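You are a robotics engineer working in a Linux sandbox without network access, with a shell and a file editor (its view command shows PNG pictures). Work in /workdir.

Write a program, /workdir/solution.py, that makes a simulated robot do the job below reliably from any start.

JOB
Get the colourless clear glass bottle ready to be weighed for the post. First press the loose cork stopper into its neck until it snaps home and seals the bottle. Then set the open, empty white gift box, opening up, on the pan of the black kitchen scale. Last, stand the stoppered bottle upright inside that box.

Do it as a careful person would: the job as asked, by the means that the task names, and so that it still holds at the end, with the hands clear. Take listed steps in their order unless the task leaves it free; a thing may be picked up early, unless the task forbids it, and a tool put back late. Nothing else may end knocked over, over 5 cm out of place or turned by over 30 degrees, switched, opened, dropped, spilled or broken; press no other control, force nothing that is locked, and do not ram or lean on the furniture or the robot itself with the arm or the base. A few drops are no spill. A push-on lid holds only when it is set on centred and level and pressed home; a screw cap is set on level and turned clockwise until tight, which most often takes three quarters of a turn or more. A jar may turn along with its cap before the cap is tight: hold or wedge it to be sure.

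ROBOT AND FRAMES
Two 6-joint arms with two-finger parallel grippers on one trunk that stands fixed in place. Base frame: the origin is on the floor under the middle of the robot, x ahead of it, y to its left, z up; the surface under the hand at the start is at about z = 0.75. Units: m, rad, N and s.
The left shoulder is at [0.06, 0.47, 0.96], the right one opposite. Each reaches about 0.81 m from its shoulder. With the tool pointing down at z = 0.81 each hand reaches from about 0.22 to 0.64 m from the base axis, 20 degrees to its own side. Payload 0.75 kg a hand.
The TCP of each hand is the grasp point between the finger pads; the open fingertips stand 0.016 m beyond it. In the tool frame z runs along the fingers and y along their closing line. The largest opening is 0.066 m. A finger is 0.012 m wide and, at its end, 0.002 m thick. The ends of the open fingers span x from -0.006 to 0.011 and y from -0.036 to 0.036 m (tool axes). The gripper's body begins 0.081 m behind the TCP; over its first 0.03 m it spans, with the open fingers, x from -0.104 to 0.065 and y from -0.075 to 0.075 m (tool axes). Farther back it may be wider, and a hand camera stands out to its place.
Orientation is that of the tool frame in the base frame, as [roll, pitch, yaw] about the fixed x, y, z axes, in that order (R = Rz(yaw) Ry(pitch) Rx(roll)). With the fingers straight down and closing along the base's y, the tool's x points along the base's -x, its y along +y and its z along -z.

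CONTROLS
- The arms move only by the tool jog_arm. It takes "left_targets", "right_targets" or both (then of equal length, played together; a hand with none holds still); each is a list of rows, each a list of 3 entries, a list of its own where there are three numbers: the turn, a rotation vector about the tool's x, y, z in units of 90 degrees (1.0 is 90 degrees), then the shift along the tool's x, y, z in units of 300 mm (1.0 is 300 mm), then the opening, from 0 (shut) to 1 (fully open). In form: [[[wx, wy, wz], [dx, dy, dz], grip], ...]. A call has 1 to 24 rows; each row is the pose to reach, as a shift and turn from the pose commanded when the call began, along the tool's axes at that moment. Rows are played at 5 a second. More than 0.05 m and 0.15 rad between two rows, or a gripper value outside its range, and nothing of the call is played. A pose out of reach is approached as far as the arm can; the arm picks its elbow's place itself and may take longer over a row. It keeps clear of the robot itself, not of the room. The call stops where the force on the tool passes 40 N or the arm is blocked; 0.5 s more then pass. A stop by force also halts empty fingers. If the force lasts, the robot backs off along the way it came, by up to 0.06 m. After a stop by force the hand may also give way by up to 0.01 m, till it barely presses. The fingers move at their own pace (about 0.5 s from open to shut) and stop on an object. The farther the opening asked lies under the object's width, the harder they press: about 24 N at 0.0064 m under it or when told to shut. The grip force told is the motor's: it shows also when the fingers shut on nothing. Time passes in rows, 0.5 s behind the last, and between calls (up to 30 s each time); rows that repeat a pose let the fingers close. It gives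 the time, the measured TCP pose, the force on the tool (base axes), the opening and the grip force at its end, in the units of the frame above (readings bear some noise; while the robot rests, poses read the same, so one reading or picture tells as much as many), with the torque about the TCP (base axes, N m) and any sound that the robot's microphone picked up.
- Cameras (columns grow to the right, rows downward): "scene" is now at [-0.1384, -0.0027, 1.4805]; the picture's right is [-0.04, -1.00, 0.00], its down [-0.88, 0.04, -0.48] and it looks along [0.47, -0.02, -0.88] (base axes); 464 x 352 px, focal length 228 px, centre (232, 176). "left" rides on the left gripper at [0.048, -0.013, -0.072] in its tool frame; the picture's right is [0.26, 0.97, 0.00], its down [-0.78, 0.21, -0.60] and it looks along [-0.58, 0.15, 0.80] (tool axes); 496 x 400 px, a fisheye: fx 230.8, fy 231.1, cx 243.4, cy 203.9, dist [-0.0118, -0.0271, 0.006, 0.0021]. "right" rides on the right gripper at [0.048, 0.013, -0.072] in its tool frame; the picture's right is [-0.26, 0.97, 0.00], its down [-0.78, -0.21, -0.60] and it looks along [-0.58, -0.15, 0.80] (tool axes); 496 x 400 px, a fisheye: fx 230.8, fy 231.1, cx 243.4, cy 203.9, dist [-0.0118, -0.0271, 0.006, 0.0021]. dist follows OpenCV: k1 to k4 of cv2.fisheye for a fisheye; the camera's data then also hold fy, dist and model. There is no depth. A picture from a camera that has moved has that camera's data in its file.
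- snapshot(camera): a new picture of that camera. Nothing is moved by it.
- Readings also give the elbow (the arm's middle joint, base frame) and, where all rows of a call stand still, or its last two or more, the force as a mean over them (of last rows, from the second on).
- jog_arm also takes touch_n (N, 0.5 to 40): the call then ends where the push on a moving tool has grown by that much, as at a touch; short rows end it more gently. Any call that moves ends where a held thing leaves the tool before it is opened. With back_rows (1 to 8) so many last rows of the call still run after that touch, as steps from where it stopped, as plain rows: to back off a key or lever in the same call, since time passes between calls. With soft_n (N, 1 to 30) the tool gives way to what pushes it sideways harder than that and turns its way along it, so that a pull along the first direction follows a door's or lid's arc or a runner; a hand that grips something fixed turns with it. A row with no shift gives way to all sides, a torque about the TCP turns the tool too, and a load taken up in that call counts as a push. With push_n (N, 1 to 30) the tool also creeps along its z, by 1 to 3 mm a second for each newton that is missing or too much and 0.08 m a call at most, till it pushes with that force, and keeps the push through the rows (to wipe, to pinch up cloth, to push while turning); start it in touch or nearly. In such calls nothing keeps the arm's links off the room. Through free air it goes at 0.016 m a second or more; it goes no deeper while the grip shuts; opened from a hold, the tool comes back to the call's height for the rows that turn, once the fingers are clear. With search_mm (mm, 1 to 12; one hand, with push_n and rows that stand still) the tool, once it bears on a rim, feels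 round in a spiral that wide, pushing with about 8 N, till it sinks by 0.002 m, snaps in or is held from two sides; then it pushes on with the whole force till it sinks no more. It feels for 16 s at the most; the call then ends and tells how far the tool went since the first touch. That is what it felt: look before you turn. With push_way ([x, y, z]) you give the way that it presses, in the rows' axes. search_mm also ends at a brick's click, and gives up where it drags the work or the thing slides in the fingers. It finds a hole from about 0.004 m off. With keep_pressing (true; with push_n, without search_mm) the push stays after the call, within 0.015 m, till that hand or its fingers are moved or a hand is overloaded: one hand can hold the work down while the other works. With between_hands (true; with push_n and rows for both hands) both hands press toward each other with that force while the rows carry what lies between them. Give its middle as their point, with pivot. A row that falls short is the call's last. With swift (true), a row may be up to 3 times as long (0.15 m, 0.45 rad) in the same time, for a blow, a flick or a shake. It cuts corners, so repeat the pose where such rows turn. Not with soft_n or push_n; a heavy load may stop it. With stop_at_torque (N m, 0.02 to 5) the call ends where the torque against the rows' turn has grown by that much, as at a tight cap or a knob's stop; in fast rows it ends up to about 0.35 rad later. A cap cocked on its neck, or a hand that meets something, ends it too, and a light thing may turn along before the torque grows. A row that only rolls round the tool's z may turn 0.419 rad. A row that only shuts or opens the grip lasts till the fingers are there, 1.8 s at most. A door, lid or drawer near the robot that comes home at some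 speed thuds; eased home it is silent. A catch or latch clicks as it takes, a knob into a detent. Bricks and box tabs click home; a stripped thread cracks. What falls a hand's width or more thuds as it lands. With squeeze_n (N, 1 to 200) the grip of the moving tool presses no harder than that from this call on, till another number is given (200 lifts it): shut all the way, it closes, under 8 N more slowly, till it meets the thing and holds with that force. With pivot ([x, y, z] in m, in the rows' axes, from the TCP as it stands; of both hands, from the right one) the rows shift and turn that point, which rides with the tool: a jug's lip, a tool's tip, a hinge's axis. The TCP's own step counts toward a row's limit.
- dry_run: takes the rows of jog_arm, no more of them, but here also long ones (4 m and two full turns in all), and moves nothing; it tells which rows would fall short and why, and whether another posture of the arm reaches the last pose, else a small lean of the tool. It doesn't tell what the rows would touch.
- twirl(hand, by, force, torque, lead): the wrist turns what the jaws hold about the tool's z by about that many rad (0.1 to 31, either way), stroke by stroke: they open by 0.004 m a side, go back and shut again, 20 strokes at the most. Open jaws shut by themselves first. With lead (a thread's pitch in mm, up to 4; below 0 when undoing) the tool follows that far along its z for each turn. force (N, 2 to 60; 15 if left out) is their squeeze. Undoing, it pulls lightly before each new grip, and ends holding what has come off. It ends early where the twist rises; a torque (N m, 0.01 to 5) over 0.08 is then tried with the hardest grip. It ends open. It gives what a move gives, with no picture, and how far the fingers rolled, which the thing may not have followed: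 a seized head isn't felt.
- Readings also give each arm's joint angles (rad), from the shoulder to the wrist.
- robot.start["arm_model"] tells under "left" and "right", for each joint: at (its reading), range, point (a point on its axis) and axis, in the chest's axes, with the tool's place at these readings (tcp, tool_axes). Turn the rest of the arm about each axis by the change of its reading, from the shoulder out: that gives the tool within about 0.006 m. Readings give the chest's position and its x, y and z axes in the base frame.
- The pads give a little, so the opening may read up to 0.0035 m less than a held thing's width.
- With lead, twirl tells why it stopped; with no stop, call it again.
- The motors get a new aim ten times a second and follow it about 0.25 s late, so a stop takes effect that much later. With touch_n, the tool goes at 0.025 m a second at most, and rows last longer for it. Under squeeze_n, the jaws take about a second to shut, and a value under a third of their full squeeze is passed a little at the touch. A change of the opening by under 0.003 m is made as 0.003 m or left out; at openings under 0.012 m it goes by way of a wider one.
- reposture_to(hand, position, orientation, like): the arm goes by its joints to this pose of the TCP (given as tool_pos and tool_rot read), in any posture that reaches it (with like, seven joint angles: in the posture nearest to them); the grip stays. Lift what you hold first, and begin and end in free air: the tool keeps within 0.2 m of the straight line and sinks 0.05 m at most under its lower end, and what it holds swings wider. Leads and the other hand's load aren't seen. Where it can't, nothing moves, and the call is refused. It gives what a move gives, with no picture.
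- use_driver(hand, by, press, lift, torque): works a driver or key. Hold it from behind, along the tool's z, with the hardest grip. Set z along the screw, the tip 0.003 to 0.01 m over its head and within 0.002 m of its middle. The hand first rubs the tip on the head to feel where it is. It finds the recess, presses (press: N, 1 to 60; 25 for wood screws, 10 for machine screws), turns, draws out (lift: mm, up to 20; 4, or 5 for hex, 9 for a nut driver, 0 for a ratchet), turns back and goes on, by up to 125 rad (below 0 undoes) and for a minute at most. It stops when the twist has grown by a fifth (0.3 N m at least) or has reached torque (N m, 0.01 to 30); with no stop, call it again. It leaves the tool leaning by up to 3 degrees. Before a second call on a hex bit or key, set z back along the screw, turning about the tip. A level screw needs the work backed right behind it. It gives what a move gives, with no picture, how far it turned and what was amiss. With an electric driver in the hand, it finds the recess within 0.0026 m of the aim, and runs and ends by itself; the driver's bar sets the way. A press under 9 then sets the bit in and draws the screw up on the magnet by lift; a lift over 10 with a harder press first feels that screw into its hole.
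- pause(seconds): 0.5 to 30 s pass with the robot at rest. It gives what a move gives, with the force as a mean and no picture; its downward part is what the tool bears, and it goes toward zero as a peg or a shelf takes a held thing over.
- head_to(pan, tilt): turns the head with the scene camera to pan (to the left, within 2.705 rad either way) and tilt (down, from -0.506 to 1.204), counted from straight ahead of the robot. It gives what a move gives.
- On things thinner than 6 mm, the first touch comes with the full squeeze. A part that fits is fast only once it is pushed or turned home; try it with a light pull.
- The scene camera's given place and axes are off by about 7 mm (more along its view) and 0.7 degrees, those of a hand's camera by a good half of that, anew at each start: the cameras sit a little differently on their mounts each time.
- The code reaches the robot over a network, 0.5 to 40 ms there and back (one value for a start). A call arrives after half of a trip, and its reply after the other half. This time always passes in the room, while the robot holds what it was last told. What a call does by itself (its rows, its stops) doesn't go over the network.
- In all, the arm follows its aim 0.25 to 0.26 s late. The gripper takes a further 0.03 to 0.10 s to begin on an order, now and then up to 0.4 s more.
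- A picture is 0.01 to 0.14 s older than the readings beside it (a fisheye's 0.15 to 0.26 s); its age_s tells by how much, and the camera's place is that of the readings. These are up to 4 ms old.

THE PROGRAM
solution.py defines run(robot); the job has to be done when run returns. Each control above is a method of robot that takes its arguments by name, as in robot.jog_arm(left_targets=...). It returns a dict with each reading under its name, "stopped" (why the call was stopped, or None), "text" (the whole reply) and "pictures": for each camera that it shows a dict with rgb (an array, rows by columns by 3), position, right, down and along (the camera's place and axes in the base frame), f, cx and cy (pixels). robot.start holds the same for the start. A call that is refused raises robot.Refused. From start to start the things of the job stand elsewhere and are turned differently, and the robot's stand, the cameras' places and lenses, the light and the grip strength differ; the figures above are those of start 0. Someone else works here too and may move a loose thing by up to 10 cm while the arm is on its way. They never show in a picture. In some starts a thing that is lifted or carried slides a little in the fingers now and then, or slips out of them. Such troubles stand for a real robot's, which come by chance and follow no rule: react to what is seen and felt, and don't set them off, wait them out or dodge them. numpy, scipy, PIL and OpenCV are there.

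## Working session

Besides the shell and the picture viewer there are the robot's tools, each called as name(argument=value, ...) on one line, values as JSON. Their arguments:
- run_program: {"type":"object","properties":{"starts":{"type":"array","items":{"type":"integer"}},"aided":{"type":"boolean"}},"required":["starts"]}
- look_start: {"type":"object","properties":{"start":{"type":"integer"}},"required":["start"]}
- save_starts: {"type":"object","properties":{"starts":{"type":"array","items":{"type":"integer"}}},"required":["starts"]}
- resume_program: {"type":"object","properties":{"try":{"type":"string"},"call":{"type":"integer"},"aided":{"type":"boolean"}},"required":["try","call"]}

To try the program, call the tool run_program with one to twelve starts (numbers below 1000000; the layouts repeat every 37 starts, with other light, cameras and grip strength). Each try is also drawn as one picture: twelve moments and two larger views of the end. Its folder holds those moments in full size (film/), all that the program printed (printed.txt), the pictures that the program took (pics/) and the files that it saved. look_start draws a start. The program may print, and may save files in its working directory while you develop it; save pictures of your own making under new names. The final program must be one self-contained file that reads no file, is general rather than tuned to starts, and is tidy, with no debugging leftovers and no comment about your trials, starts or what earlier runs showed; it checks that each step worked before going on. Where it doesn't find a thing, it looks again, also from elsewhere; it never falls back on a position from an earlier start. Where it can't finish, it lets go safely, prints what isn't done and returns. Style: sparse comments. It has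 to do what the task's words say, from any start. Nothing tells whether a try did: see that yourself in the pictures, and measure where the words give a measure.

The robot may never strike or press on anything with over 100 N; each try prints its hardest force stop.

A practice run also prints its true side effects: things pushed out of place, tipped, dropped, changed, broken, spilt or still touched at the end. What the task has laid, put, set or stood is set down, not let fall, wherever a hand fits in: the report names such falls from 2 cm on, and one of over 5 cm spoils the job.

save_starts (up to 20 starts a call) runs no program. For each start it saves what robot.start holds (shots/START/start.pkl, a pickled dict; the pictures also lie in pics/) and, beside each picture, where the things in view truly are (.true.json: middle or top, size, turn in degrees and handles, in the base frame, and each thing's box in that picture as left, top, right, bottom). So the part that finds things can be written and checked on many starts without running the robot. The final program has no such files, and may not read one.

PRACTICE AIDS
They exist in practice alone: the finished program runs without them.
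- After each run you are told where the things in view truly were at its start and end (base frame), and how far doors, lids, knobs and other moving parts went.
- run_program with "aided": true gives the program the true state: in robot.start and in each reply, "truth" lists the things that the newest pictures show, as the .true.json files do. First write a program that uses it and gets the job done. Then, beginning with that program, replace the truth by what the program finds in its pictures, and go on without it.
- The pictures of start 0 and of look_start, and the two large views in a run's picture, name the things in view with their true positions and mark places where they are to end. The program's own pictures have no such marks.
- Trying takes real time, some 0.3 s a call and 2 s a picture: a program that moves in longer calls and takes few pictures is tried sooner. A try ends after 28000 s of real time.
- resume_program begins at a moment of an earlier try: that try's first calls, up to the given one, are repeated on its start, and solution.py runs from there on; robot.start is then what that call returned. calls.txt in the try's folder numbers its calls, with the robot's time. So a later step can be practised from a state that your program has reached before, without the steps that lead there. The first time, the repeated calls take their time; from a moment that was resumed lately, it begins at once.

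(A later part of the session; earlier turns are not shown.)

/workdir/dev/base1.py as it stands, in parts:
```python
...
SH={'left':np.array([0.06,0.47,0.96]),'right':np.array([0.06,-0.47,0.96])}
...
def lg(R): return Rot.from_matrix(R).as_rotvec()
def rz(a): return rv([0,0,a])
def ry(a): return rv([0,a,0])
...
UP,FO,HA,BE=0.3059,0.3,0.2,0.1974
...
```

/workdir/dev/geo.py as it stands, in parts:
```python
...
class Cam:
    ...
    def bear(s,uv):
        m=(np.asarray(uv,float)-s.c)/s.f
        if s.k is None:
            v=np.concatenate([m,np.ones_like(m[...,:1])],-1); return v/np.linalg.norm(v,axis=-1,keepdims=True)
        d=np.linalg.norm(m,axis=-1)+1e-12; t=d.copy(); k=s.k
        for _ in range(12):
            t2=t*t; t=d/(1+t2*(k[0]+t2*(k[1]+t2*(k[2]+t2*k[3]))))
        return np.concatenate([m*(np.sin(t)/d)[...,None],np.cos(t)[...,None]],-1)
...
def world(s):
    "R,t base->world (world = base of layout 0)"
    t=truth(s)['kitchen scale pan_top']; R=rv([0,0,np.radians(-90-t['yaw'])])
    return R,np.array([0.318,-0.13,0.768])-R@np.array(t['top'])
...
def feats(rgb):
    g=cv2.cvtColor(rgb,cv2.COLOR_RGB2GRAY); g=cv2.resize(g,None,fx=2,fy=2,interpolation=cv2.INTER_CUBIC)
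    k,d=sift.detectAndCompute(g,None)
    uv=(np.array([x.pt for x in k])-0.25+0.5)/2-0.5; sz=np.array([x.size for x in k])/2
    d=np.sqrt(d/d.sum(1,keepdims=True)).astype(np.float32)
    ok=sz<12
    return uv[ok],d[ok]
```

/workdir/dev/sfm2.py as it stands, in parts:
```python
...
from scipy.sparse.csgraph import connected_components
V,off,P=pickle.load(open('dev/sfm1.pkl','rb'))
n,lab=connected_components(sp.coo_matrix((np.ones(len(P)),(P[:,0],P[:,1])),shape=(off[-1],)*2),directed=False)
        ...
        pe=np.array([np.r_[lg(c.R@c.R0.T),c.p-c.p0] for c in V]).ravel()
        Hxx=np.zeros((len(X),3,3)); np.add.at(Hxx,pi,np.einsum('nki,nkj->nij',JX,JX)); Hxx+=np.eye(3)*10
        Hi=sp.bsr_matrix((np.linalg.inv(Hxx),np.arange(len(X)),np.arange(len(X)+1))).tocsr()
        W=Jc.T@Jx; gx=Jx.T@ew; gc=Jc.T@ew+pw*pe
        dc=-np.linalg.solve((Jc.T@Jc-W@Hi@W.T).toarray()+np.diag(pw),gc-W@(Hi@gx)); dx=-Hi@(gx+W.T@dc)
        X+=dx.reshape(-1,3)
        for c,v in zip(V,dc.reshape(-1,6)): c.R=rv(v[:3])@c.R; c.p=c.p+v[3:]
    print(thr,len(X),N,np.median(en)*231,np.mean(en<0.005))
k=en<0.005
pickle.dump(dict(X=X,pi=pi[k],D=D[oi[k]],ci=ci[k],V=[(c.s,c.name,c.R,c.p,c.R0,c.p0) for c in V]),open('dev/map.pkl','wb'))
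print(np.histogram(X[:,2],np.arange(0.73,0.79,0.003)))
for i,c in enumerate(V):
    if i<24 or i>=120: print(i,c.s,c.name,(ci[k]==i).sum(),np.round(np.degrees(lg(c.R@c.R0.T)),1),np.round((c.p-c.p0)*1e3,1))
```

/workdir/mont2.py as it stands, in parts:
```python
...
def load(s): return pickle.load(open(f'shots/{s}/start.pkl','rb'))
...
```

run_program(starts=[2,21,17], aided=true)

```text
start 2: the program ran to its end; ended at 191 s after 159 calls; force stops 0; side effects: none; picture: runs/004_start2/film.png
truly, at the start (base frame, m): clear gift bottle middle [0.296, 0.019, 0.888], turned 123.0 degrees; gift box middle [0.536, 0.063, 0.776], turned -119.0 degrees; kitchen scale pan top [0.418, -0.13, 0.768], turned -90.0 degrees; gift box top [0.536, 0.063, 0.754], turned -119.0 degrees; clear gift bottle stopper middle [0.37, 0.17, 0.764], turned -90.0 degrees; kitchen scale tare button middle [0.314, -0.185, 0.769], slid to -0.0 (shut 0.0, open 0.002); kitchen scale middle [0.4, -0.13, 0.759], turned -90.0 degrees
truly, at the end (base frame, m): clear gift bottle middle [0.296, 0.019, 0.888], turned 123.0 degrees; gift box middle [0.536, 0.063, 0.776], turned -119.0 degrees; kitchen scale pan top [0.418, -0.13, 0.768], turned -90.0 degrees; gift box top [0.536, 0.063, 0.754], turned -119.0 degrees; kitchen scale tare button middle [0.314, -0.185, 0.769], slid to -0.0 (shut 0.0, open 0.002); clear gift bottle stopper middle [0.37, 0.17, 0.764], turned -90.0 degrees; silver rhinestone strip middle [0.602, -0.37, 0.751], its own corners [[0.496, -0.333, 0.751], [0.492, -0.348, 0.751], [0.711, -0.399, 0.751], [0.715, -0.384, 0.751]], 100% lying open
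truly, parts that move: kitchen scale tare button slides from 0 (shut) to 2 (open) mm: -0 at the start, -0 to -0 on the way, -0 at the end; dial turns from 0 (shut) to 355 (open) degrees: 0 at the start, 0 to 0 on the way, 0 at the end
.2574  1.1421] err [-3.9 -3.7 -2.8] [ 0.3 -0.   0.1] F [-7.8, -2.7, -8.2] 0.0659 0.1 None
121 right t 147.0 cmd [ 0.451  -0.1362  1.1036] err [-0.4 -2.5  1.3] [0.4 0.3 0. ] F [-15.5, -15.0, -13.7] 0.0659 0.1 None
123 right t 150.1 cmd [ 0.4853 -0.1454  1.106 ] err [  2.7   2.3 -12.7] [-0.7  1.3 -0.2] F [18.4, 13.9, 9.4] 0.0659 0.1 None
125 right t 152.3 cmd [ 0.3355 -0.0345  1.1153] err [  1.2   2.3 -10.6] [-1.1  0.7 -0.1] F [8.9, 14.4, 4.9] 0.0659 0.0 None
127 right t 154.2 cmd [ 0.4002 -0.1165  1.1122] err [-1.6 -1.4  2. ] [ 0.2 -0.1 -0. ] F [-14.3, -15.1, -12.6] 0.0659 0.1 None
129 right t 156.6 cmd [ 0.4169 -0.2168  1.1332] err [ 2.1  2.  -7.9] [-0.3  1.  -0.1] F [15.9, 10.9, 11.9] 0.0659 0.0 None
131 right t 157.9 cmd [ 0.4191 -0.2139  1.126 ] err [ 1.8  0.4 -3.9] [-0.   0.6 -0.1] F [12.3, 8.4, 10.1] 0.0659 0.0 None
133 right t 160.3 cmd [ 0.4405 -0.2917  1.1223] err [-1.8 -1.3  0.8] [ 0.7  0.3 -0.1] F [-14.1, -6.2, -12.1] 0.0659 0.1 None
135 right t 163.1 cmd [ 0.4503 -0.3284  1.12  ] err [ 2.8 -0.3 -7.2] [0.1 1.4 0.3] F [15.3, 5.4, 8.9] 0.0659 0.0 None
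137 right t 165.4 cmd [ 0.3741 -0.327   0.9813] err [ 1.4  0.7 -3.3] [ 0.4  1.  -0.2] F [12.4, 3.2, 2.0] 0.0659 0.0 None
139 right t 167.2 cmd [ 0.3603 -0.3097  0.9692] err [-2.  -1.1 -0.1] [ 0.6  0.  -0.1] F [-10.8, -2.9, -4.1] 0.0659 0.2 None
141 right t 169.1 cmd [ 0.4576 -0.2825  0.9189] err [-2.3 -0.7  0.9] [0.8 0.4 0.1] F [-14.6, -7.9, -2.8] 0.0659 0.1 None
143 right t 170.5 cmd [ 0.4753 -0.2688  0.9198] err [-2.1 -0.6  0.8] [0.8 0.4 0.1] F [-14.9, -9.0, -2.6] 0.0659 0.1 None
145 right t 173.7 cmd [ 0.4737 -0.2985  0.9892] err [ 0.1  2.2 -8.8] [0.1 1.5 0.1] F [15.9, 8.0, 2.8] 0.0659 0.0 None
147 right t 178.6 cmd [ 0.3728 -0.3181  0.9052] err [-0.5  2.9 -3.1] [0.6 0.8 0.3] F [12.7, 3.9, -2.1] 0.0659 0.0 None
149 right t 180.2 cmd [ 0.3728 -0.3181  0.9052] err [-0.7  2.4 -2.8] [0.6 0.7 0.2] F [12.7, 4.3, -1.6] 0.0459 0.0 None
151 right t 181.7 cmd [ 0.3728 -0.3181  0.9052] err [-0.9  2.6 -2.7] [0.6 0.6 0.6] F [11.2, 3.3, -0.5] 0.03 0.0 None
153 right t 183.3 cmd [ 0.3728 -0.3181  0.9052] err [-0.9  2.4 -2.7] [0.7 0.7 0.2] F [3.4, 2.4, -4.8] 0.013 0.1 None
155 right t 184.8 cmd [ 0.3728 -0.3181  0.9052] err [-1.1  1.3 -3.3] [0.3 0.6 0.4] F [5.8, 0.3, -2.6] 0.0 16.2 None
157 right t 187.0 cmd [ 0.3728 -0.3181  0.9052] err [-0.7  2.2 -2.9] [0.6 0.6 0.5] F [0.7, 0.5, 2.8] 0.0659 0.0 None
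159 right t 191.4 cmd [ 0.36 -0.42  1.12] err [ 1.8 -0.2 -8.4] [0.6 1.3 0.4] F [-1.4, 0.4, -10.6] 0.0659 0.0 None

start 21: the program ran to its end; ended at 182 s after 159 calls; force stops 0; side effects: none; picture: runs/004_start21/film.png
truly, at the start (base frame, m): clear gift bottle middle [0.294, 0.028, 0.888], turned -28.0 degrees; gift box middle [0.439, 0.044, 0.776], turned 4.0 degrees; kitchen scale pan top [0.368, -0.13, 0.768], turned -90.0 degrees; gift box top [0.439, 0.044, 0.754], turned 4.0 degrees; clear gift bottle stopper middle [0.32, 0.17, 0.764], turned -90.0 degrees; kitchen scale tare button middle [0.264, -0.185, 0.769], slid to -0.0 (shut 0.0, open 0.002); kitchen scale middle [0.35, -0.13, 0.759], turned -90.0 degrees
truly, at the end (base frame, m): clear gift bottle middle [0.294, 0.028, 0.888], turned -28.0 degrees; gift box middle [0.439, 0.044, 0.776], turned 4.0 degrees; kitchen scale pan top [0.368, -0.13, 0.768], turned -90.0 degrees; gift box top [0.439, 0.044, 0.754], turned 4.0 degrees; silver rhinestone strip middle [0.552, -0.37, 0.751], its own corners [[0.446, -0.333, 0.751], [0.442, -0.348, 0.751], [0.661, -0.399, 0.751], [0.665, -0.384, 0.751]], 100% lying open; kitchen scale tare button middle [0.264, -0.185, 0.769], slid to -0.0 (shut 0.0, open 0.002); sponge middle [0.6, 0.35, 0.766]; clear gift bottle stopper middle [0.32, 0.17, 0.764], turned -90.0 degrees
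truly, parts that move: kitchen scale tare button slides from 0 (shut) to 2 (open) mm: -0 at the start, -0 to -0 on the way, -0 at the end; dial turns from 0 (shut) to 355 (open) degrees: 0 at the start, 0 to 0 on the way, 0 at the end; loaded glue stick slides from -20 (shut) to 82 (open) mm: 0 at the start, 0 to 0 on the way, 0 at the end
563  1.1232] err [ 2.4  0.  -5.8] [ 0.1  1.2 -0. ] F [12.6, 7.6, 8.5] 0.0659 0.0 None
121 right t 141.4 cmd [0.4379 0.0224 1.1071] err [ 0.7 -1.2  3.7] [ 0.1  0.1 -0.3] F [-3.5, -8.0, -1.3] 0.0659 0.0 None
123 right t 143.5 cmd [ 0.2728 -0.0605  1.1054] err [  1.5   4.6 -11.5] [-1.1  0.4 -0.3] F [7.7, 12.9, 3.1] 0.0659 0.1 None
125 right t 146.0 cmd [0.339  0.0743 1.1334] err [-3.  -1.8  3.5] [-0.1 -0.1 -0.2] F [-11.3, -20.5, -12.0] 0.0659 0.1 None
127 right t 149.8 cmd [ 0.3113 -0.1643  1.1325] err [ 2.8  4.7 -6.3] [-0.4  0.6  0.3] F [10.4, 13.9, 7.6] 0.0659 0.1 None
129 right t 152.9 cmd [ 0.2856 -0.1586  1.1054] err [ 0.7  0.5 -3.9] [-0.2  0.5 -0.2] F [8.8, 11.4, 6.1] 0.0659 0.0 None
131 right t 154.4 cmd [ 0.2891 -0.1544  1.1038] err [-2.3 -2.3 -0.9] [-0.   0.3 -0. ] F [-4.2, -4.7, -6.0] 0.0659 0.0 None
133 right t 157.0 cmd [ 0.4001 -0.2301  1.1049] err [-2.2 -1.8  2. ] [ 0.8 -0.   0.4] F [-11.6, -8.0, -10.3] 0.0659 0.0 None
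135 right t 158.7 cmd [ 0.3843 -0.2734  1.12  ] err [ 0.2 -0.2 -3.9] [0.2 0.8 0.4] F [9.5, 7.7, 6.9] 0.0659 0.0 None
137 right t 160.8 cmd [ 0.4585 -0.2893  0.9646] err [-2.2  0.2  5.2] [ 0.6  0.1 -0.1] F [-6.7, -2.0, 2.1] 0.0659 0.1 None
139 right t 162.7 cmd [ 0.4573 -0.2906  0.9864] err [-0.2  1.2 -7.3] [0.2 1.3 0.3] F [13.1, 6.1, 1.2] 0.0659 0.1 None
141 right t 165.1 cmd [ 0.3577 -0.2761  0.9044] err [1.4 1.7 5.1] [ 1.1 -0.7 -0.3] F [-1.5, -0.7, 2.4] 0.0659 0.0 None
143 right t 166.4 cmd [ 0.3654 -0.2731  0.9061] err [-2.2  0.7  2.8] [ 0.7 -0.1  0. ] F [-10.9, -5.8, -1.5] 0.0659 0.0 None
145 right t 168.9 cmd [ 0.4267 -0.2715  0.9844] err [-1.   0.7 -5.7] [-0.   1.3  0.4] F [12.1, 6.8, 0.6] 0.0659 0.1 None
147 right t 170.9 cmd [ 0.3847 -0.2758  0.9379] err [-0.3 -1.3  3.7] [ 0.8 -0.1 -0.3] F [-8.6, -6.7, -2.1] 0.0659 0.1 None
149 right t 172.4 cmd [ 0.3847 -0.2758  0.9379] err [-0.4 -0.7  3.6] [ 0.8 -0.1  0. ] F [-4.2, -2.1, 1.0] 0.0459 0.1 None
151 right t 173.9 cmd [ 0.3847 -0.2758  0.9379] err [-0.5 -0.3  3.6] [0.9 0.  0. ] F [-5.2, -2.6, 0.9] 0.03 0.1 None
153 right t 175.4 cmd [ 0.3847 -0.2758  0.9379] err [-0.5 -0.8  3.6] [0.8 0.  0. ] F [-4.7, -2.1, -0.8] 0.0129 0.1 None
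155 right t 177.0 cmd [ 0.3847 -0.2758  0.9379] err [-0.5 -0.4  3.7] [ 0.8  0.1 -0.1] F [-8.4, -4.9, -0.7] 0.0 25.8 None
157 right t 179.6 cmd [ 0.3847 -0.2758  0.9379] err [-0.5 -0.5  3.6] [ 0.8  0.1 -0.1] F [2.1, 1.5, 0.9] 0.0659 0.2 None
159 right t 181.7 cmd [ 0.36 -0.42  1.12] err [ 1.3 -2.3 -6.5] [0.9 1.4 0.3] F [1.6, 0.5, -7.5] 0.0659 0.1 None

start 17: the program ran to its end; ended at 186 s after 159 calls; force stops 0; side effects: none; picture: runs/004_start17/film.png
truly, at the start (base frame, m): clear gift bottle middle [0.29, 0.0, 0.888], turned 7.0 degrees; gift box middle [0.537, 0.05, 0.776], turned -11.0 degrees; kitchen scale pan top [0.418, -0.13, 0.768], turned -90.0 degrees; gift box top [0.537, 0.05, 0.754], turned -11.0 degrees; clear gift bottle stopper middle [0.37, 0.17, 0.764], turned -90.0 degrees; kitchen scale tare button middle [0.314, -0.185, 0.769], slid to -0.0 (shut 0.0, open 0.002); kitchen scale middle [0.4, -0.13, 0.759], turned -90.0 degrees
truly, at the end (base frame, m): clear gift bottle middle [0.29, 0.0, 0.888], turned 7.0 degrees; gift box middle [0.537, 0.05, 0.776], turned -11.0 degrees; kitchen scale pan top [0.418, -0.13, 0.768], turned -90.0 degrees; gift box top [0.537, 0.05, 0.754], turned -11.0 degrees; kitchen scale tare button middle [0.314, -0.185, 0.769], slid to -0.0 (shut 0.0, open 0.002); clear gift bottle stopper middle [0.37, 0.17, 0.764], turned -90.0 degrees; silver rhinestone strip middle [0.602, -0.37, 0.751], its own corners [[0.496, -0.334, 0.751], [0.492, -0.348, 0.751], [0.711, -0.399, 0.751], [0.715, -0.384, 0.751]], 100% lying open
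truly, parts that move: kitchen scale tare button slides from 0 (shut) to 2 (open) mm: -0 at the start, -0 to -0 on the way, -0 at the end; dial turns from 0 (shut) to 355 (open) degrees: 0 at the start, 0 to 0 on the way, 0 at the end
3  1.0935] err [  4.    2.6 -13.2] [-1.5  0.7  0.1] F [15.5, 27.8, 13.0] 0.066 0.1 None
121 right t 145.8 cmd [ 0.3404 -0.0924  1.1223] err [  2.7   3.4 -10.8] [-0.9  0.8 -0.1] F [15.9, 20.3, 12.4] 0.066 0.0 None
123 right t 149.8 cmd [ 0.4889 -0.2153  1.1126] err [  2.5   3.4 -12.5] [-0.4  1.7  0.3] F [15.9, 11.2, 6.1] 0.066 0.1 None
125 right t 151.6 cmd [ 0.4854 -0.287   1.1171] err [  3.    1.3 -15.5] [-0.3  1.9  0.5] F [3.5, 2.3, -5.6] 0.066 0.2 None
127 right t 153.9 cmd [ 0.4127 -0.0782  1.1315] err [-2.  -3.5  2.3] [ 0.1  0.2 -0.2] F [-11.9, -16.2, -10.5] 0.066 0.1 None
129 right t 157.3 cmd [ 0.388  -0.0989  1.1356] err [-2.  -2.   3.6] [ 0.4 -0.  -0.1] F [-17.0, -14.9, -14.1] 0.066 0.0 None
131 right t 158.6 cmd [ 0.3835 -0.0932  1.1479] err [-0.5 -3.3  3.1] [0.5 0.1 0.1] F [-14.7, -16.4, -15.6] 0.066 0.1 None
133 right t 160.8 cmd [ 0.4243 -0.1468  1.1006] err [  1.7   1.7 -11.2] [-0.8  1.2  0.4] F [15.3, 12.4, 7.2] 0.066 0.0 None
135 right t 162.9 cmd [ 0.383  -0.2978  1.12  ] err [ 2.1  3.2 -5.4] [0.3 0.8 0.6] F [12.8, 8.0, 6.3] 0.066 0.1 None
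137 right t 164.9 cmd [ 0.3754 -0.314   0.9768] err [-1.2  0.5  2.7] [ 0.7 -0.1 -0.3] F [3.4, 3.6, 4.8] 0.066 0.0 None
139 right t 167.1 cmd [ 0.3759 -0.2943  0.9555] err [-0.4  1.9 -4.8] [0.3 1.1 0.1] F [12.4, 7.0, 0.4] 0.066 0.0 None
141 right t 169.2 cmd [ 0.4672 -0.3039  0.9678] err [-2.9 -0.4  0.6] [ 0.9 -0.   0.1] F [-12.4, -7.2, -3.0] 0.066 0.0 None
143 right t 170.6 cmd [ 0.4525 -0.302   0.9586] err [ 0.6  0.5 -4.6] [ 0.4  0.7 -0.1] F [10.2, 4.2, 1.4] 0.066 0.1 None
145 right t 172.3 cmd [ 0.4293 -0.3094  0.9702] err [-2.9  0.4  0.8] [0.5 0.1 0. ] F [-12.3, -4.6, -4.9] 0.066 0.1 None
147 right t 175.1 cmd [ 0.3952 -0.3289  0.9463] err [ 0.5  0.2 -6.6] [ 0.4  1.5 -0.2] F [15.0, 5.4, 0.1] 0.066 0.0 None
149 right t 176.7 cmd [ 0.3952 -0.3289  0.9463] err [ 0.1  0.5 -6.5] [ 0.5  1.4 -0.3] F [13.4, 5.8, -0.6] 0.046 0.0 None
151 right t 178.2 cmd [ 0.3952 -0.3289  0.9463] err [ 0.   1.1 -6.2] [0.3 1.1 0.1] F [13.9, 6.5, -0.5] 0.03 0.0 None
153 right t 179.8 cmd [ 0.3952 -0.3289  0.9463] err [-0.5  1.6 -6.2] [0.5 1.2 0.1] F [9.1, 4.9, -3.2] 0.013 0.0 None
155 right t 181.3 cmd [ 0.3952 -0.3289  0.9463] err [-0.2  0.6 -6.1] [ 0.1  1.  -0. ] F [11.5, 5.3, -1.3] 0.0 26.3 None
157 right t 183.9 cmd [ 0.3952 -0.3289  0.9463] err [-0.3  0.6 -6.1] [ 0.1  1.  -0. ] F [1.0, 0.5, 0.4] 0.066 0.0 None
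159 right t 185.9 cmd [ 0.36 -0.42  1.12] err [ 2.  -0.9 -9.9] [ 0.4  1.5 -0.2] F [1.3, 1.1, -7.7] 0.066 0.0 None
```

```bash
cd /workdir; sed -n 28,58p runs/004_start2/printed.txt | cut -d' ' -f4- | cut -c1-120
cat > dev/sfm3.py <<'E'
import sys; sys.path.insert(0,'dev')
from geo import *
V,off,P=pickle.load(open('dev/sfm1.pkl','rb')); M=pickle.load(open('dev/map.pkl','rb'))
for c,v in zip(V,M['V']): c.R,c.p=v[2],v[3]; c.o=None
n0=len(V)
for s in (2,21,17):
    last=None
    for n,k,o in pickle.load(open(f'runs/004_start{s}/log.pkl','rb'))[1:]:
        if 'clock' in o: last=o
        for n,p in o['pictures'].items():
            c=Cam(p); R,t=world(s); c.R=R@c.R; c.p=R@c.p+t; c.R0=c.R.copy(); c.p0=c.p.copy(); c.s=s; c.name=n; c.o={k:v for k,v in last.items() if k not in('truth','pictures')}
            c.uv,c.d=feats(c.rgb); c.b=c.bear(c.uv); c.rgb=None; V.append(c)
off=np.cumsum([0]+[len(c.uv) for c in V]); pairs=[P]; rng=np.random.default_rng(0)
ps=np.array([c.p for c in V])
for i in range(n0,len(V)):
    a=V[i]; near=np.argsort(np.linalg.norm(ps-a.p,axis=1)+rng.random(len(V))*0.3)
    for j in near[:18]:
        if j==i: continue
        b=V[j]
        S=a.d@b.d.T; m=S.argmax(1); best=S[np.arange(len(m)),m]; mut=S.max(0)[m]<=best
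        S[np.arange(len(m)),m]=0; ok=mut&((1-best)<0.6*(1-S.max(1)))
        ia=np.nonzero(ok)[0]; ib=m[ia]
        ra=a.b[ia]@a.R.T; ta=(0.76-a.p[2])/ra[:,2]; Xa=a.p+ra*ta[:,None]
        k=~((ta>0)&(Xa[:,0]<0.2))&(a.b[ia,2]>0.45)&(b.b[ib,2]>0.45); ia,ib=ia[k],ib[k]
        if len(ia)<20: continue
        E,inl=cv2.findEssentialMat(a.b[ia,:2]/a.b[ia,2:],b.b[ib,:2]/b.b[ib,2:],np.eye(3),cv2.USAC_MAGSAC,0.999,0.004)
        if inl is None or inl.sum()<15: continue
        k=inl.ravel()>0; pairs.append(np.c_[off[i]+ia[k],off[j]+ib[k]])
P=np.vstack(pairs); print(len(pairs),len(P))
pickle.dump((V,off,P),open('dev/sfm3.pkl','wb'))
E
time python3 dev/sfm3.py
python3 - <<'E'
s=open('/workdir/dev/sfm2.py').read()
s=s.replace("dev/sfm1.pkl","dev/sfm3.pkl").replace("c.R0,c.p0) for","c.R0,c.p0,c.o) for")
s=s.replace("Hxx+=np.eye(3)*10","""Hxx+=np.eye(3)*10
        if it==0:
            reg=(X[:,0]>0.22)&(X[:,0]<0.9)&(X[:,1]>-0.9)&(X[:,1]<0.42); 
            best=max(((np.sum(reg&(abs(X[:,2]-z-a*(X[:,0]-.5)-b*X[:,1])<0.0015)),z,a,b) for z in np.arange(.744,.765,.001) for a in np.arange(-.012,.013,.004) for b in np.arange(-.008,.009,.004)))
            on=reg&(abs(X[:,2]-best[1]-best[2]*(X[:,0]-.5)-best[3]*X[:,1])<0.002)&bool(plane); print(best)
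        Hxx[on,2,2]+=1/0.002**2; gz=np.zeros_like(X); gz[on,2]=(X[on,2]-0.7503)/0.002**2""").replace("gx=Jx.T@ew","gx=Jx.T@ew+gz.ravel()")
s=s[:s.index("for i,c in enumerate(V):")]
open('/workdir/dev/sfm4.py','w').write(s.replace("dev/map.pkl","dev/map2.pkl"))
E
time python3 dev/sfm4.py
```

```text
67.0 cmd [0.492  0.281  0.9783] err [-1.1  1.2  1.7] [-0.4 -0.2  0.3] F [-12.5, 5.4, -3.7] 0.0659 0.0 None
68.1 cmd [0.494  0.281  0.9783] err [-2.   0.7  1.9] [-0.4 -0.2  0.1] F [-12.7, 5.2, -2.0] 0.0659 0.0 None
69.3 cmd [0.496  0.281  0.9783] err [-2.  -0.1  1.8] [-0.4 -0.2  0.1] F [-11.8, 5.0, -2.7] 0.0659 0.0 None
70.4 cmd [0.498  0.281  0.9783] err [-2.3 -0.6  1.7] [-0.3 -0.1  0. ] F [-13.1, 4.3, -2.7] 0.0659 0.1 None
71.5 cmd [0.496  0.281  0.9783] err [-0.4 -0.9  1.8] [-0.5 -0.1  0. ] F [-3.2, -0.4, 0.3] 0.0659 0.1 None
72.6 cmd [0.494  0.281  0.9783] err [ 1.5 -0.9  1.6] [-0.5 -0.1  0. ] F [1.6, -1.8, 1.4] 0.0659 0.1 None
73.8 cmd [0.492  0.281  0.9783] err [ 1.5  0.  -1.1] [-0.3  0.3 -0. ] F [7.4, -3.1, 2.4] 0.0659 0.0 None
74.9 cmd [0.49   0.281  0.9783] err [ 1.   0.2 -4.5] [-0.2  0.8  0. ] F [9.6, -1.8, 1.9] 0.0659 0.0 None
76.0 cmd [0.491  0.281  0.9783] err [-0.1  0.2 -4.6] [-0.2  0.8  0. ] F [7.4, -2.4, 2.1] 0.0659 0.0 None
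77.2 cmd [0.49   0.281  0.9783] err [ 0.7  0.5 -5.2] [-0.1  0.9  0.1] F [9.9, -3.3, 2.4] 0.0659 0.0 None
78.3 cmd [0.49   0.283  0.9783] err [ 0.7 -1.1 -5.2] [-0.1  0.9 -0.1] F [8.6, -4.5, 0.2] 0.0659 0.1 None
79.4 cmd [0.49   0.285  0.9783] err [ 0.8 -2.  -5.2] [-0.1  0.9 -0.1] F [9.3, -4.4, 0.9] 0.0659 0.1 None
80.5 cmd [0.49   0.287  0.9783] err [ 1.  -1.8 -6.1] [-0.1  0.9 -0.1] F [10.5, -6.1, 0.4] 0.0659 0.1 None
81.7 cmd [0.49   0.285  0.9783] err [ 0.9  0.3 -6.1] [-0.1  0.9  0. ] F [4.8, -1.9, -0.5] 0.0659 0.1 None
82.8 cmd [0.49   0.283  0.9783] err [ 0.2  0.7 -6.1] [-0.1  1.   0.1] F [5.1, -0.9, -1.9] 0.0659 0.1 None
83.9 cmd [0.49   0.281  0.9783] err [-0.3  1.6 -5.9] [-0.1  1.   0.1] F [3.6, 0.0, -0.8] 0.0659 0.1 None
85.0 cmd [0.49   0.279  0.9783] err [-1.4  1.4 -6.2] [-0.1  1.   0.1] F [-1.9, 1.7, -2.7] 0.0659 0.2 None
86.2 cmd [0.49   0.28   0.9783] err [-1.4  0.3 -6. ] [-0.1  1.   0.1] F [3.4, -1.3, -2.1] 0.0659 0.0 None
87.3 cmd [0.49   0.279  0.9783] err [-1.3  1.2 -5.8] [-0.1  1.   0.1] F [1.7, 1.1, -0.7] 0.0659 0.1 None
88.4 cmd [0.49   0.279  0.9803] err [-1.1  1.2 -7.5] [-0.1  1.   0.1] F [-0.6, 1.0, -5.1] 0.0659 0.0 None
89.5 cmd [0.49   0.279  0.9823] err [-1.6  1.4 -9.3] [0.  1.1 0.1] F [-2.4, 1.4, -7.6] 0.0659 0.0 None
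90.7 cmd [0.49   0.279  0.9843] err [-0.5  1.  -8.8] [0.  1.1 0.2] F [-0.7, 0.4, -5.9] 0.0659 0.2 None
91.8 cmd [0.49   0.279  0.9823] err [-0.4  0.9 -6.5] [0.  1.1 0.1] F [1.9, 0.4, -1.4] 0.0659 0.1 None
92.9 cmd [0.49   0.279  0.9803] err [-0.4  0.8 -4.2] [-0.   1.   0.1] F [4.4, -0.5, 0.7] 0.0659 0.1 None
94.0 cmd [0.49   0.279  0.9783] err [ 0.7  0.8 -2.4] [-0.1  0.6  0.2] F [8.7, -2.3, 3.8] 0.0659 0.1 None
95.2 cmd [0.49   0.279  0.9763] err [ 0.2  0.5 -1.6] [-0.2  0.6 -0. ] F [7.9, -3.2, 3.8] 0.0659 0.0 None
96.3 cmd [0.49   0.279  0.9773] err [ 0.   0.5 -2.8] [-0.2  0.6 -0. ] F [4.3, -1.6, 1.9] 0.0659 0.1 None
97.4 cmd [0.49   0.279  0.9763] err [ 0.1  0.4 -1.8] [-0.2  0.5  0. ] F [4.9, -0.6, 3.6] 0.0659 0.1 None
102.1 cmd [0.49   0.279  0.9763] err [-0.3  0.2 -2. ] [-0.2  0.5  0. ] F [3.2, 0.5, 3.0] 0.0659 0.0 None
103.6 cmd [0.49   0.279  0.9763] err [-0.4  0.2 -2. ] [-0.2  0.6 -0. ] F [-0.7, -0.5, -2.2] 0.0459 0.0 None
105.2 cmd [0.49   0.279  0.9763] err [-0.2  0.2 -2.1] [-0.1  0.4  0.1] F [8.2, -1.8, 2.8] 0.03 0.0 None
2935 313192
(np.int64(158), np.float64(0.758), np.float64(0.008), np.float64(0.0))
0.1 5231 95559 0.5750836992517422 0.7412279324815035
(np.int64(470), np.float64(0.754), np.float64(0.012), np.float64(0.0))
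0.04 5294 94340 0.507226967960329 0.7680411278354886
(np.int64(513), np.float64(0.755), np.float64(0.012), np.float64(0.0))
0.015 5145 83972 0.43153188424344896 0.8256085361787262
(np.int64(506), np.float64(0.755), np.float64(0.008), np.float64(0.0))
0.008 4837 73094 0.37391100887822987 0.8967767532218787
(np.int64(500), np.float64(0.75), np.float64(0.0), np.float64(0.0))
0.006 4547 65485 0.3386166887270589 0.9460487134458273
(array([  9,  15,  19,  47,  99, 174, 650, 318, 239, 163, 151, 133, 146,
       123, 107, 114, 105, 107,  95,  70]), array([0.73 , 0.733, 0.736, 0.739, 0.742, 0.745, 0.748, 0.751, 0.754,
       0.757, 0.76 , 0.763, 0.766, 0.769, 0.772, 0.775, 0.778, 0.781,
       0.784, 0.787, 0.79 ]))
real	1m50.081s
user	3m2.198s
sys	0m10.682s

real	0m51.185s
user	0m49.319s
sys	0m1.813s
```

```bash
cd /workdir; cat > dev/kin.py <<'E'
import sys; sys.path.insert(0,'dev')
from geo import *
exec(open('dev/base1.py').read())
np.set_printoptions(precision=2,suppress=True,linewidth=200)
M=pickle.load(open('dev/map2.pkl','rb'))
def chain(h,q):
    A=rz(q[0]); F=A@ry(q[1]+q[2]); G=F@rz(q[3]); R=G@ry(q[4])@rz(q[5])
    el=SH[h]+(A@ry(q[1]+BE))[:,2]*UP; w=el+F[:,2]*FO
    return np.array([A[:,2],A[:,1],A[:,1],F[:,2],G[:,1],R[:,2]]),np.array([SH[h],SH[h],el,w,w,w]),R
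def Q(h,o):
    q=np.delete(o[h+'_joint angles'],2); return q*(np.array([-1,1,1,-1,1,-1]) if h=='left' else 1)
D=[]
for i,(s,h,R,p,R0,p0,o) in enumerate(M['V']):
    if o is None or h=='scene' or (M['ci']==i).sum()<50: continue
    q=Q(h,o); ax,pt,Rt=chain(h,q)
    J=np.vstack([ax.T,np.cross(ax,p0-pt).T]); Jm=np.kron(np.eye(2),Rt)
    ms=[(1.0,(pt[1]+pt[2])/2,1),(1.0,(pt[2]+pt[3])/2,2),(0.9,pt[3]+Rt[:,2]*0.08-Rt[:,0]*0.015,5)]
    tau=np.array([sum(np.cross(x-pt[j],[0,0,-9.8*m])@ax[j] for m,x,k in ms if k>=j) for j in range(6)])
    D.append(dict(k=(s,h),e=np.r_[lg(R@R0.T),p-p0],J=J,Jm=Jm,tau=tau,q=q,Rt=Rt,n=(M['ci']==i).sum()))
keys=sorted({d['k'] for d in D}); W=np.array([1/0.003]*3+[1/0.001]*3); U=np.array([57.3]*3+[1e3]*3)
for name,f in [('off',lambda d:[d['J']]),('off+mount',lambda d:[d['J'],d['Jm']*0.1]),('+sag',lambda d:[d['J'],d['Jm']*0.1,d['J']*d['tau']]),('+gain',lambda d:[d['J'],d['Jm']*0.1,d['J']*d['q']]),('+sag+play',lambda d:[d['J'],d['Jm']*0.1,d['J']*d['tau'],d['J']*np.tanh(d['tau']/0.02)])]:
    print(name)
    for k in keys:
        dd=[d for d in D if d['k']==k]; A=np.vstack([np.hstack(f(d))*W[:,None] for d in dd]); y=np.concatenate([d['e']*W for d in dd])
        x=np.linalg.solve(A.T@A+np.eye(A.shape[1])/0.04**2,A.T@y); r=(y-A@x).reshape(-1,6)/W*U
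        print('  ',k,len(dd),'rms',r.std(0),'off',x[:6]*57.3,x[12:]*57.3 if 'sag' in name else '')
for d in D:
    if d['k']==(2,'left'): print(d['n'],d['q'],d['e']*U,d['Rt'].T@d['e'][:3]*57.3,d['tau'][3:])
E
python3 dev/kin.py
```

```text
off
   (2, 'left') 31 rms [0.26 0.12 0.39 1.74 1.67 2.03] off [ 0.54  1.22  0.3  -2.99 -0.2   4.61] 
   (2, 'right') 31 rms [0.25 0.31 0.11 2.11 4.54 2.12] off [-0.62  1.26 -0.24  2.36 -0.7  -2.32] 
   (17, 'left') 31 rms [0.11 0.13 0.16 3.51 1.98 1.68] off [ 0.79 -0.42  1.36 -1.11 -1.31 -1.77] 
   (17, 'right') 31 rms [0.28 0.29 0.22 2.45 2.02 0.95] off [ 2.08 -0.27 -0.26 -0.92 -1.67 -0.17] 
   (21, 'left') 31 rms [0.07 0.12 0.07 0.79 0.92 1.85] off [ 0.27 -0.99  1.22 -1.47 -1.46 -0.05] 
   (21, 'right') 31 rms [0.16 0.13 0.08 1.28 1.41 1.05] off [ 1.12 -0.11 -0.5  -3.03 -0.14  3.42] 
off+mount
   (2, 'left') 31 rms [0.12 0.11 0.14 1.06 0.98 1.05] off [ 0.91  0.44 -0.06 -2.91  1.28  4.06] 
   (2, 'right') 31 rms [0.07 0.1  0.08 0.76 0.96 1.39] off [-0.38 -0.09  0.66  2.31 -0.55 -2.06] 
   (17, 'left') 31 rms [0.07 0.11 0.07 1.22 1.09 2.03] off [ 0.13 -0.82  0.89 -1.05 -0.51 -0.81] 
   (17, 'right') 31 rms [0.14 0.19 0.11 1.23 1.48 1.17] off [ 1.24 -0.51  0.8  -0.54 -2.34  0.46] 
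   (21, 'left') 31 rms [0.06 0.11 0.06 0.74 0.96 1.29] off [ 0.22 -0.55  0.9  -1.38 -1.39  0.24] 
   (21, 'right') 31 rms [0.15 0.11 0.08 0.96 1.39 0.94] off [ 1.07 -0.43  0.06 -2.94 -0.61  3.66] 
+sag
   (2, 'left') 31 rms [0.13 0.11 0.13 1.08 0.96 0.83] off [ 0.9   0.68 -0.37 -2.95  1.28  4.06] [ 0.   -0.03  0.08  0.64  0.02  0.85]
   (2, 'right') 31 rms [0.08 0.07 0.08 0.68 1.   1.17] off [-0.39 -0.44 -0.26  2.26 -0.56 -2.01] [ 0.    0.04  0.25  0.23 -0.1  -0.31]
   (17, 'left') 31 rms [0.13 0.13 0.05 1.19 1.13 1.66] off [ 0.15 -1.38  0.6  -1.05 -0.34 -0.92] [ 0.    0.08  0.09  0.75 -0.15 -1.7 ]
   (17, 'right') 31 rms [0.16 0.17 0.1  1.11 1.54 0.91] off [ 1.24 -0.92  2.26 -0.51 -2.39  0.43] [ 0.    0.06 -0.35 -0.33  0.28  0.78]
   (21, 'left') 31 rms [0.1  0.1  0.04 0.78 0.88 0.86] off [ 0.22 -1.07  0.66 -1.39 -1.17  0.15] [ 0.    0.06  0.07  0.27 -0.42 -0.89]
   (21, 'right') 31 rms [0.12 0.12 0.08 0.98 1.38 0.93] off [ 1.05 -0.22  0.05 -2.96 -0.56  3.64] [ 0.   -0.02 -0.    0.74  0.06 -0.9 ]
+gain
   (2, 'left') 31 rms [0.12 0.1  0.13 0.65 0.96 0.93] off [ 0.39  0.62  0.12 -3.    1.11  4.26] 
   (2, 'right') 31 rms [0.1  0.09 0.08 0.67 0.87 1.03] off [-0.54 -0.24  1.6   2.27 -0.3  -2.  ] 
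   (17, 'left') 31 rms [0.09 0.12 0.13 0.88 1.04 1.56] off [ 0.69 -1.12  1.8  -1.    0.2  -1.27] 
   (17, 'right') 31 rms [0.14 0.18 0.09 1.07 1.63 0.94] off [ 1.3  -0.64  0.7  -0.53 -2.22  0.44] 
   (21, 'left') 31 rms [0.09 0.11 0.06 0.77 0.85 0.87] off [ 0.34 -0.73  0.91 -1.37 -1.06  0.09] 
   (21, 'right') 31 rms [0.13 0.12 0.12 0.53 1.08 0.86] off [ 1.65 -0.21 -0.09 -2.9  -0.83  3.54] 
+sag+play
   (2, 'left') 31 rms [0.14 0.11 0.13 1.07 0.95 0.83] off [ 0.9   0.34 -0.17 -2.95  0.64  4.06] [ 0.   -0.03  0.08  0.24  0.03  1.22  0.    0.34 -0.17  0.07  0.64 -0.02]
   (2, 'right') 31 rms [0.09 0.07 0.07 0.67 0.99 1.17] off [-0.39 -0.22 -0.12  2.25 -0.28 -2.01] [ 0.    0.04  0.25  0.39 -0.1   1.18  0.   -0.22 -0.12 -0.03 -0.28 -0.08]
   (17, 'left') 31 rms [0.13 0.13 0.05 1.18 1.12 1.66] off [ 0.15 -0.69  0.31 -1.05 -0.17 -0.91] [ 0.    0.08  0.08  0.46 -0.13 -0.39  0.   -0.69  0.31  0.05 -0.17 -0.06]
   (17, 'right') 31 rms [0.15 0.17 0.1  1.11 1.53 0.91] off [ 1.24 -0.46  1.16 -0.52 -1.2   0.43] [ 0.    0.06 -0.37  0.17  0.3  -0.55  0.   -0.46  1.16 -0.08 -1.2   0.06]
   (21, 'left') 31 rms [0.1  0.1  0.04 0.78 0.87 0.86] off [ 0.22 -0.53  0.34 -1.4  -0.59  0.14] [ 0.    0.06  0.06  0.37 -0.41  0.41  0.   -0.53  0.34 -0.02 -0.59 -0.08]
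   (21, 'right') 31 rms [0.12 0.12 0.08 0.98 1.37 0.93] off [ 1.05 -0.11  0.03 -2.96 -0.28  3.64] [ 0.   -0.02 -0.01  0.95  0.06 -0.2   0.   -0.11  0.03 -0.02 -0.28 -0.04]
313 [-0.69 -0.31  1.77 -0.08  1.33  0.33] [-0.57  1.59 -4.05  1.68  3.78 -8.27] [2.98 0.23 3.22] [0.1  0.36 0.  ]
252 [-0.88  0.13  1.24 -0.11  1.22 -0.18] [ 0.25  0.78 -3.95  3.97  5.02 -7.56] [2.18 1.5  3.04] [ 0.04  0.48 -0.03]
254 [-0.72 -0.18  1.62  0.1   1.43 -0.18] [-0.22  2.41 -3.94  1.02  6.17 -7.52] [2.47 1.78 3.48] [-0.09  0.31  0.01]
194 [-1.2   0.37  1.03  0.03  1.14 -0.5 ] [ 1.04  0.61 -3.5   6.63  5.8  -7.21] [1.36 1.99 2.81] [-0.08  0.49 -0.03]
223 [-0.89  0.16  1.25 -0.    1.74 -0.84] [-0.77  3.08 -4.41  0.39  8.67 -3.53] [0.91 3.01 4.43] [-0.1   0.08  0.  ]
209 [-0.9   0.13  1.29 -0.    1.73 -0.86] [-0.75  3.19 -4.34  0.33  8.61 -2.71] [0.86 3.11 4.38] [-0.1   0.08  0.  ]
366 [-0.56 -0.02  1.55 -0.03  0.94 -0.3 ] [ 0.66  1.01 -3.13  2.8   4.12 -7.63] [1.42 1.81 2.44] [-0.02  0.53 -0.03]
280 [-0.72 -0.33  1.77  0.03  1.26  0.75] [-0.01  1.85 -3.9   3.67  4.17 -9.77] [ 2.92 -0.98  3.02] [0.07 0.39 0.04]
227 [-0.83  0.33  0.91 -0.02  1.73  0.78] [-0.65  2.52 -4.8   4.56  6.77 -7.33] [ 3.12 -1.24  4.31] [0.1  0.21 0.01]
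313 [-0.67 -0.27  1.67  0.07  1.41 -0.5 ] [-0.02  2.18 -4.03  0.6   5.57 -6.67] [1.66 2.51 3.46] [-0.11  0.34 -0.01]
360 [-0.62 -0.14  1.57  0.09  1.23 -0.46] [ 0.44  1.8  -3.66  1.23  5.16 -7.85] [1.5  2.3  3.05] [-0.11  0.43 -0.02]
371 [-0.61 -0.14  1.58  0.09  1.23 -0.45] [ 0.4   1.79 -3.65  1.01  4.95 -7.91] [1.51 2.26 3.05] [-0.11  0.43 -0.02]
237 [-0.74  0.46  0.72 -0.    1.94 -0.44] [-0.97  2.78 -5.    1.31  9.87 -3.8 ] [1.87 2.42 4.93] [-0.05  0.14 -0.  ]
276 [-0.76  0.65  0.43  0.09  1.66  0.36] [ 0.51  1.95 -4.85  5.2   7.95 -7.25] [3.12 0.31 4.21] [-0.02  0.39  0.03]
262 [-0.5   0.44  0.77 -0.05  1.69  0.25] [-0.99  1.92 -4.91  2.66  7.47 -6.54] [3.17 0.65 4.28] [0.06 0.29 0.  ]
296 [-0.95  0.69  0.31  0.07  1.68 -0.26] [ 0.95  1.23 -4.86  5.03  8.92 -7.23] [2.13 1.83 4.26] [-0.07  0.43 -0.01]
174 [-1.02  0.17  1.26 -0.01  1.22  0.77] [ 0.41  1.55 -3.9   7.11  4.63 -9.35] [ 2.83 -1.08  2.93] [0.1  0.41 0.04]
149 [-1.01  0.18  1.14 -0.02  1.31  0.78] [ 0.51  1.31 -4.15  6.8   4.54 -9.32] [ 2.81 -1.11  3.17] [0.1  0.43 0.04]
235 [-0.56  0.28  1.01 -0.2   1.4   0.82] [-0.54  0.87 -4.52  4.04  3.85 -8.  ] [ 2.81 -1.21  3.48] [0.22 0.39 0.03]
337 [-0.52 -0.14  1.6   0.13  1.33 -0.87] [-0.03  2.39 -3.7  -0.87  4.69 -6.93] [0.39 2.89 3.3 ] [-0.19  0.32 -0.02]
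130 [-0.41 -0.23  2.41 -0.65  0.57  1.  ] [-1.41 -0.09 -2.55  3.57 -1.56 -7.8 ] [ 2.06 -1.03  1.78] [ 0.23  0.23 -0.01]
162 [-0.31 -0.25  2.33 -0.48  0.68  1.59] [-1.51  0.43 -2.81  3.92 -1.35 -9.26] [ 1.39 -2.27  1.82] [0.28 0.2  0.04]
236 [-0.45 -0.09  2.06 -0.01  1.13 -0.13] [-1.76  2.33 -2.95 -1.48  3.61 -5.76] [2.51 1.72 2.83] [-0.01  0.16 -0.  ]
222 [-0.46 -0.08  2.05 -0.01  1.14 -0.14] [-1.7   2.37 -2.97 -1.55  3.73 -5.34] [2.45 1.77 2.85] [-0.01  0.16 -0.  ]
142 [-0.36 -0.08  2.18 -0.19  0.49  0.25] [-0.02  0.95 -2.2   2.33  2.24 -8.3 ] [1.55 0.9  1.59] [ 0.06  0.47 -0.  ]
226 [-0.36  0.06  1.9  -0.2   0.59  0.89] [-0.11  0.99 -2.61  3.95  3.41 -8.55] [ 2.11 -0.42  1.78] [0.15 0.46 0.04]
280 [-0.37  0.07  1.89 -0.2   0.59  0.88] [-0.17  1.   -2.62  3.98  3.76 -8.5 ] [ 2.14 -0.45  1.77] [0.15 0.45 0.04]
214 [-0.37  0.07  1.9  -0.2   0.58  0.88] [-0.14  1.01 -2.61  4.08  3.61 -8.6 ] [ 2.13 -0.43  1.76] [0.15 0.45 0.04]
191 [-0.37  0.07  1.9  -0.2   0.58  0.88] [-0.16  1.03 -2.61  4.08  3.98 -8.33] [ 2.15 -0.43  1.76] [0.15 0.45 0.04]
165 [-0.37  0.07  1.9  -0.2   0.58  0.88] [-0.14  1.02 -2.62  3.96  3.73 -8.43] [ 2.14 -0.42  1.78] [0.15 0.45 0.04]
270 [-0.37  0.07  1.9  -0.2   0.59  0.88] [-0.18  1.03 -2.61  4.07  3.87 -8.4 ] [ 2.15 -0.45  1.75] [0.15 0.45 0.04]
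```

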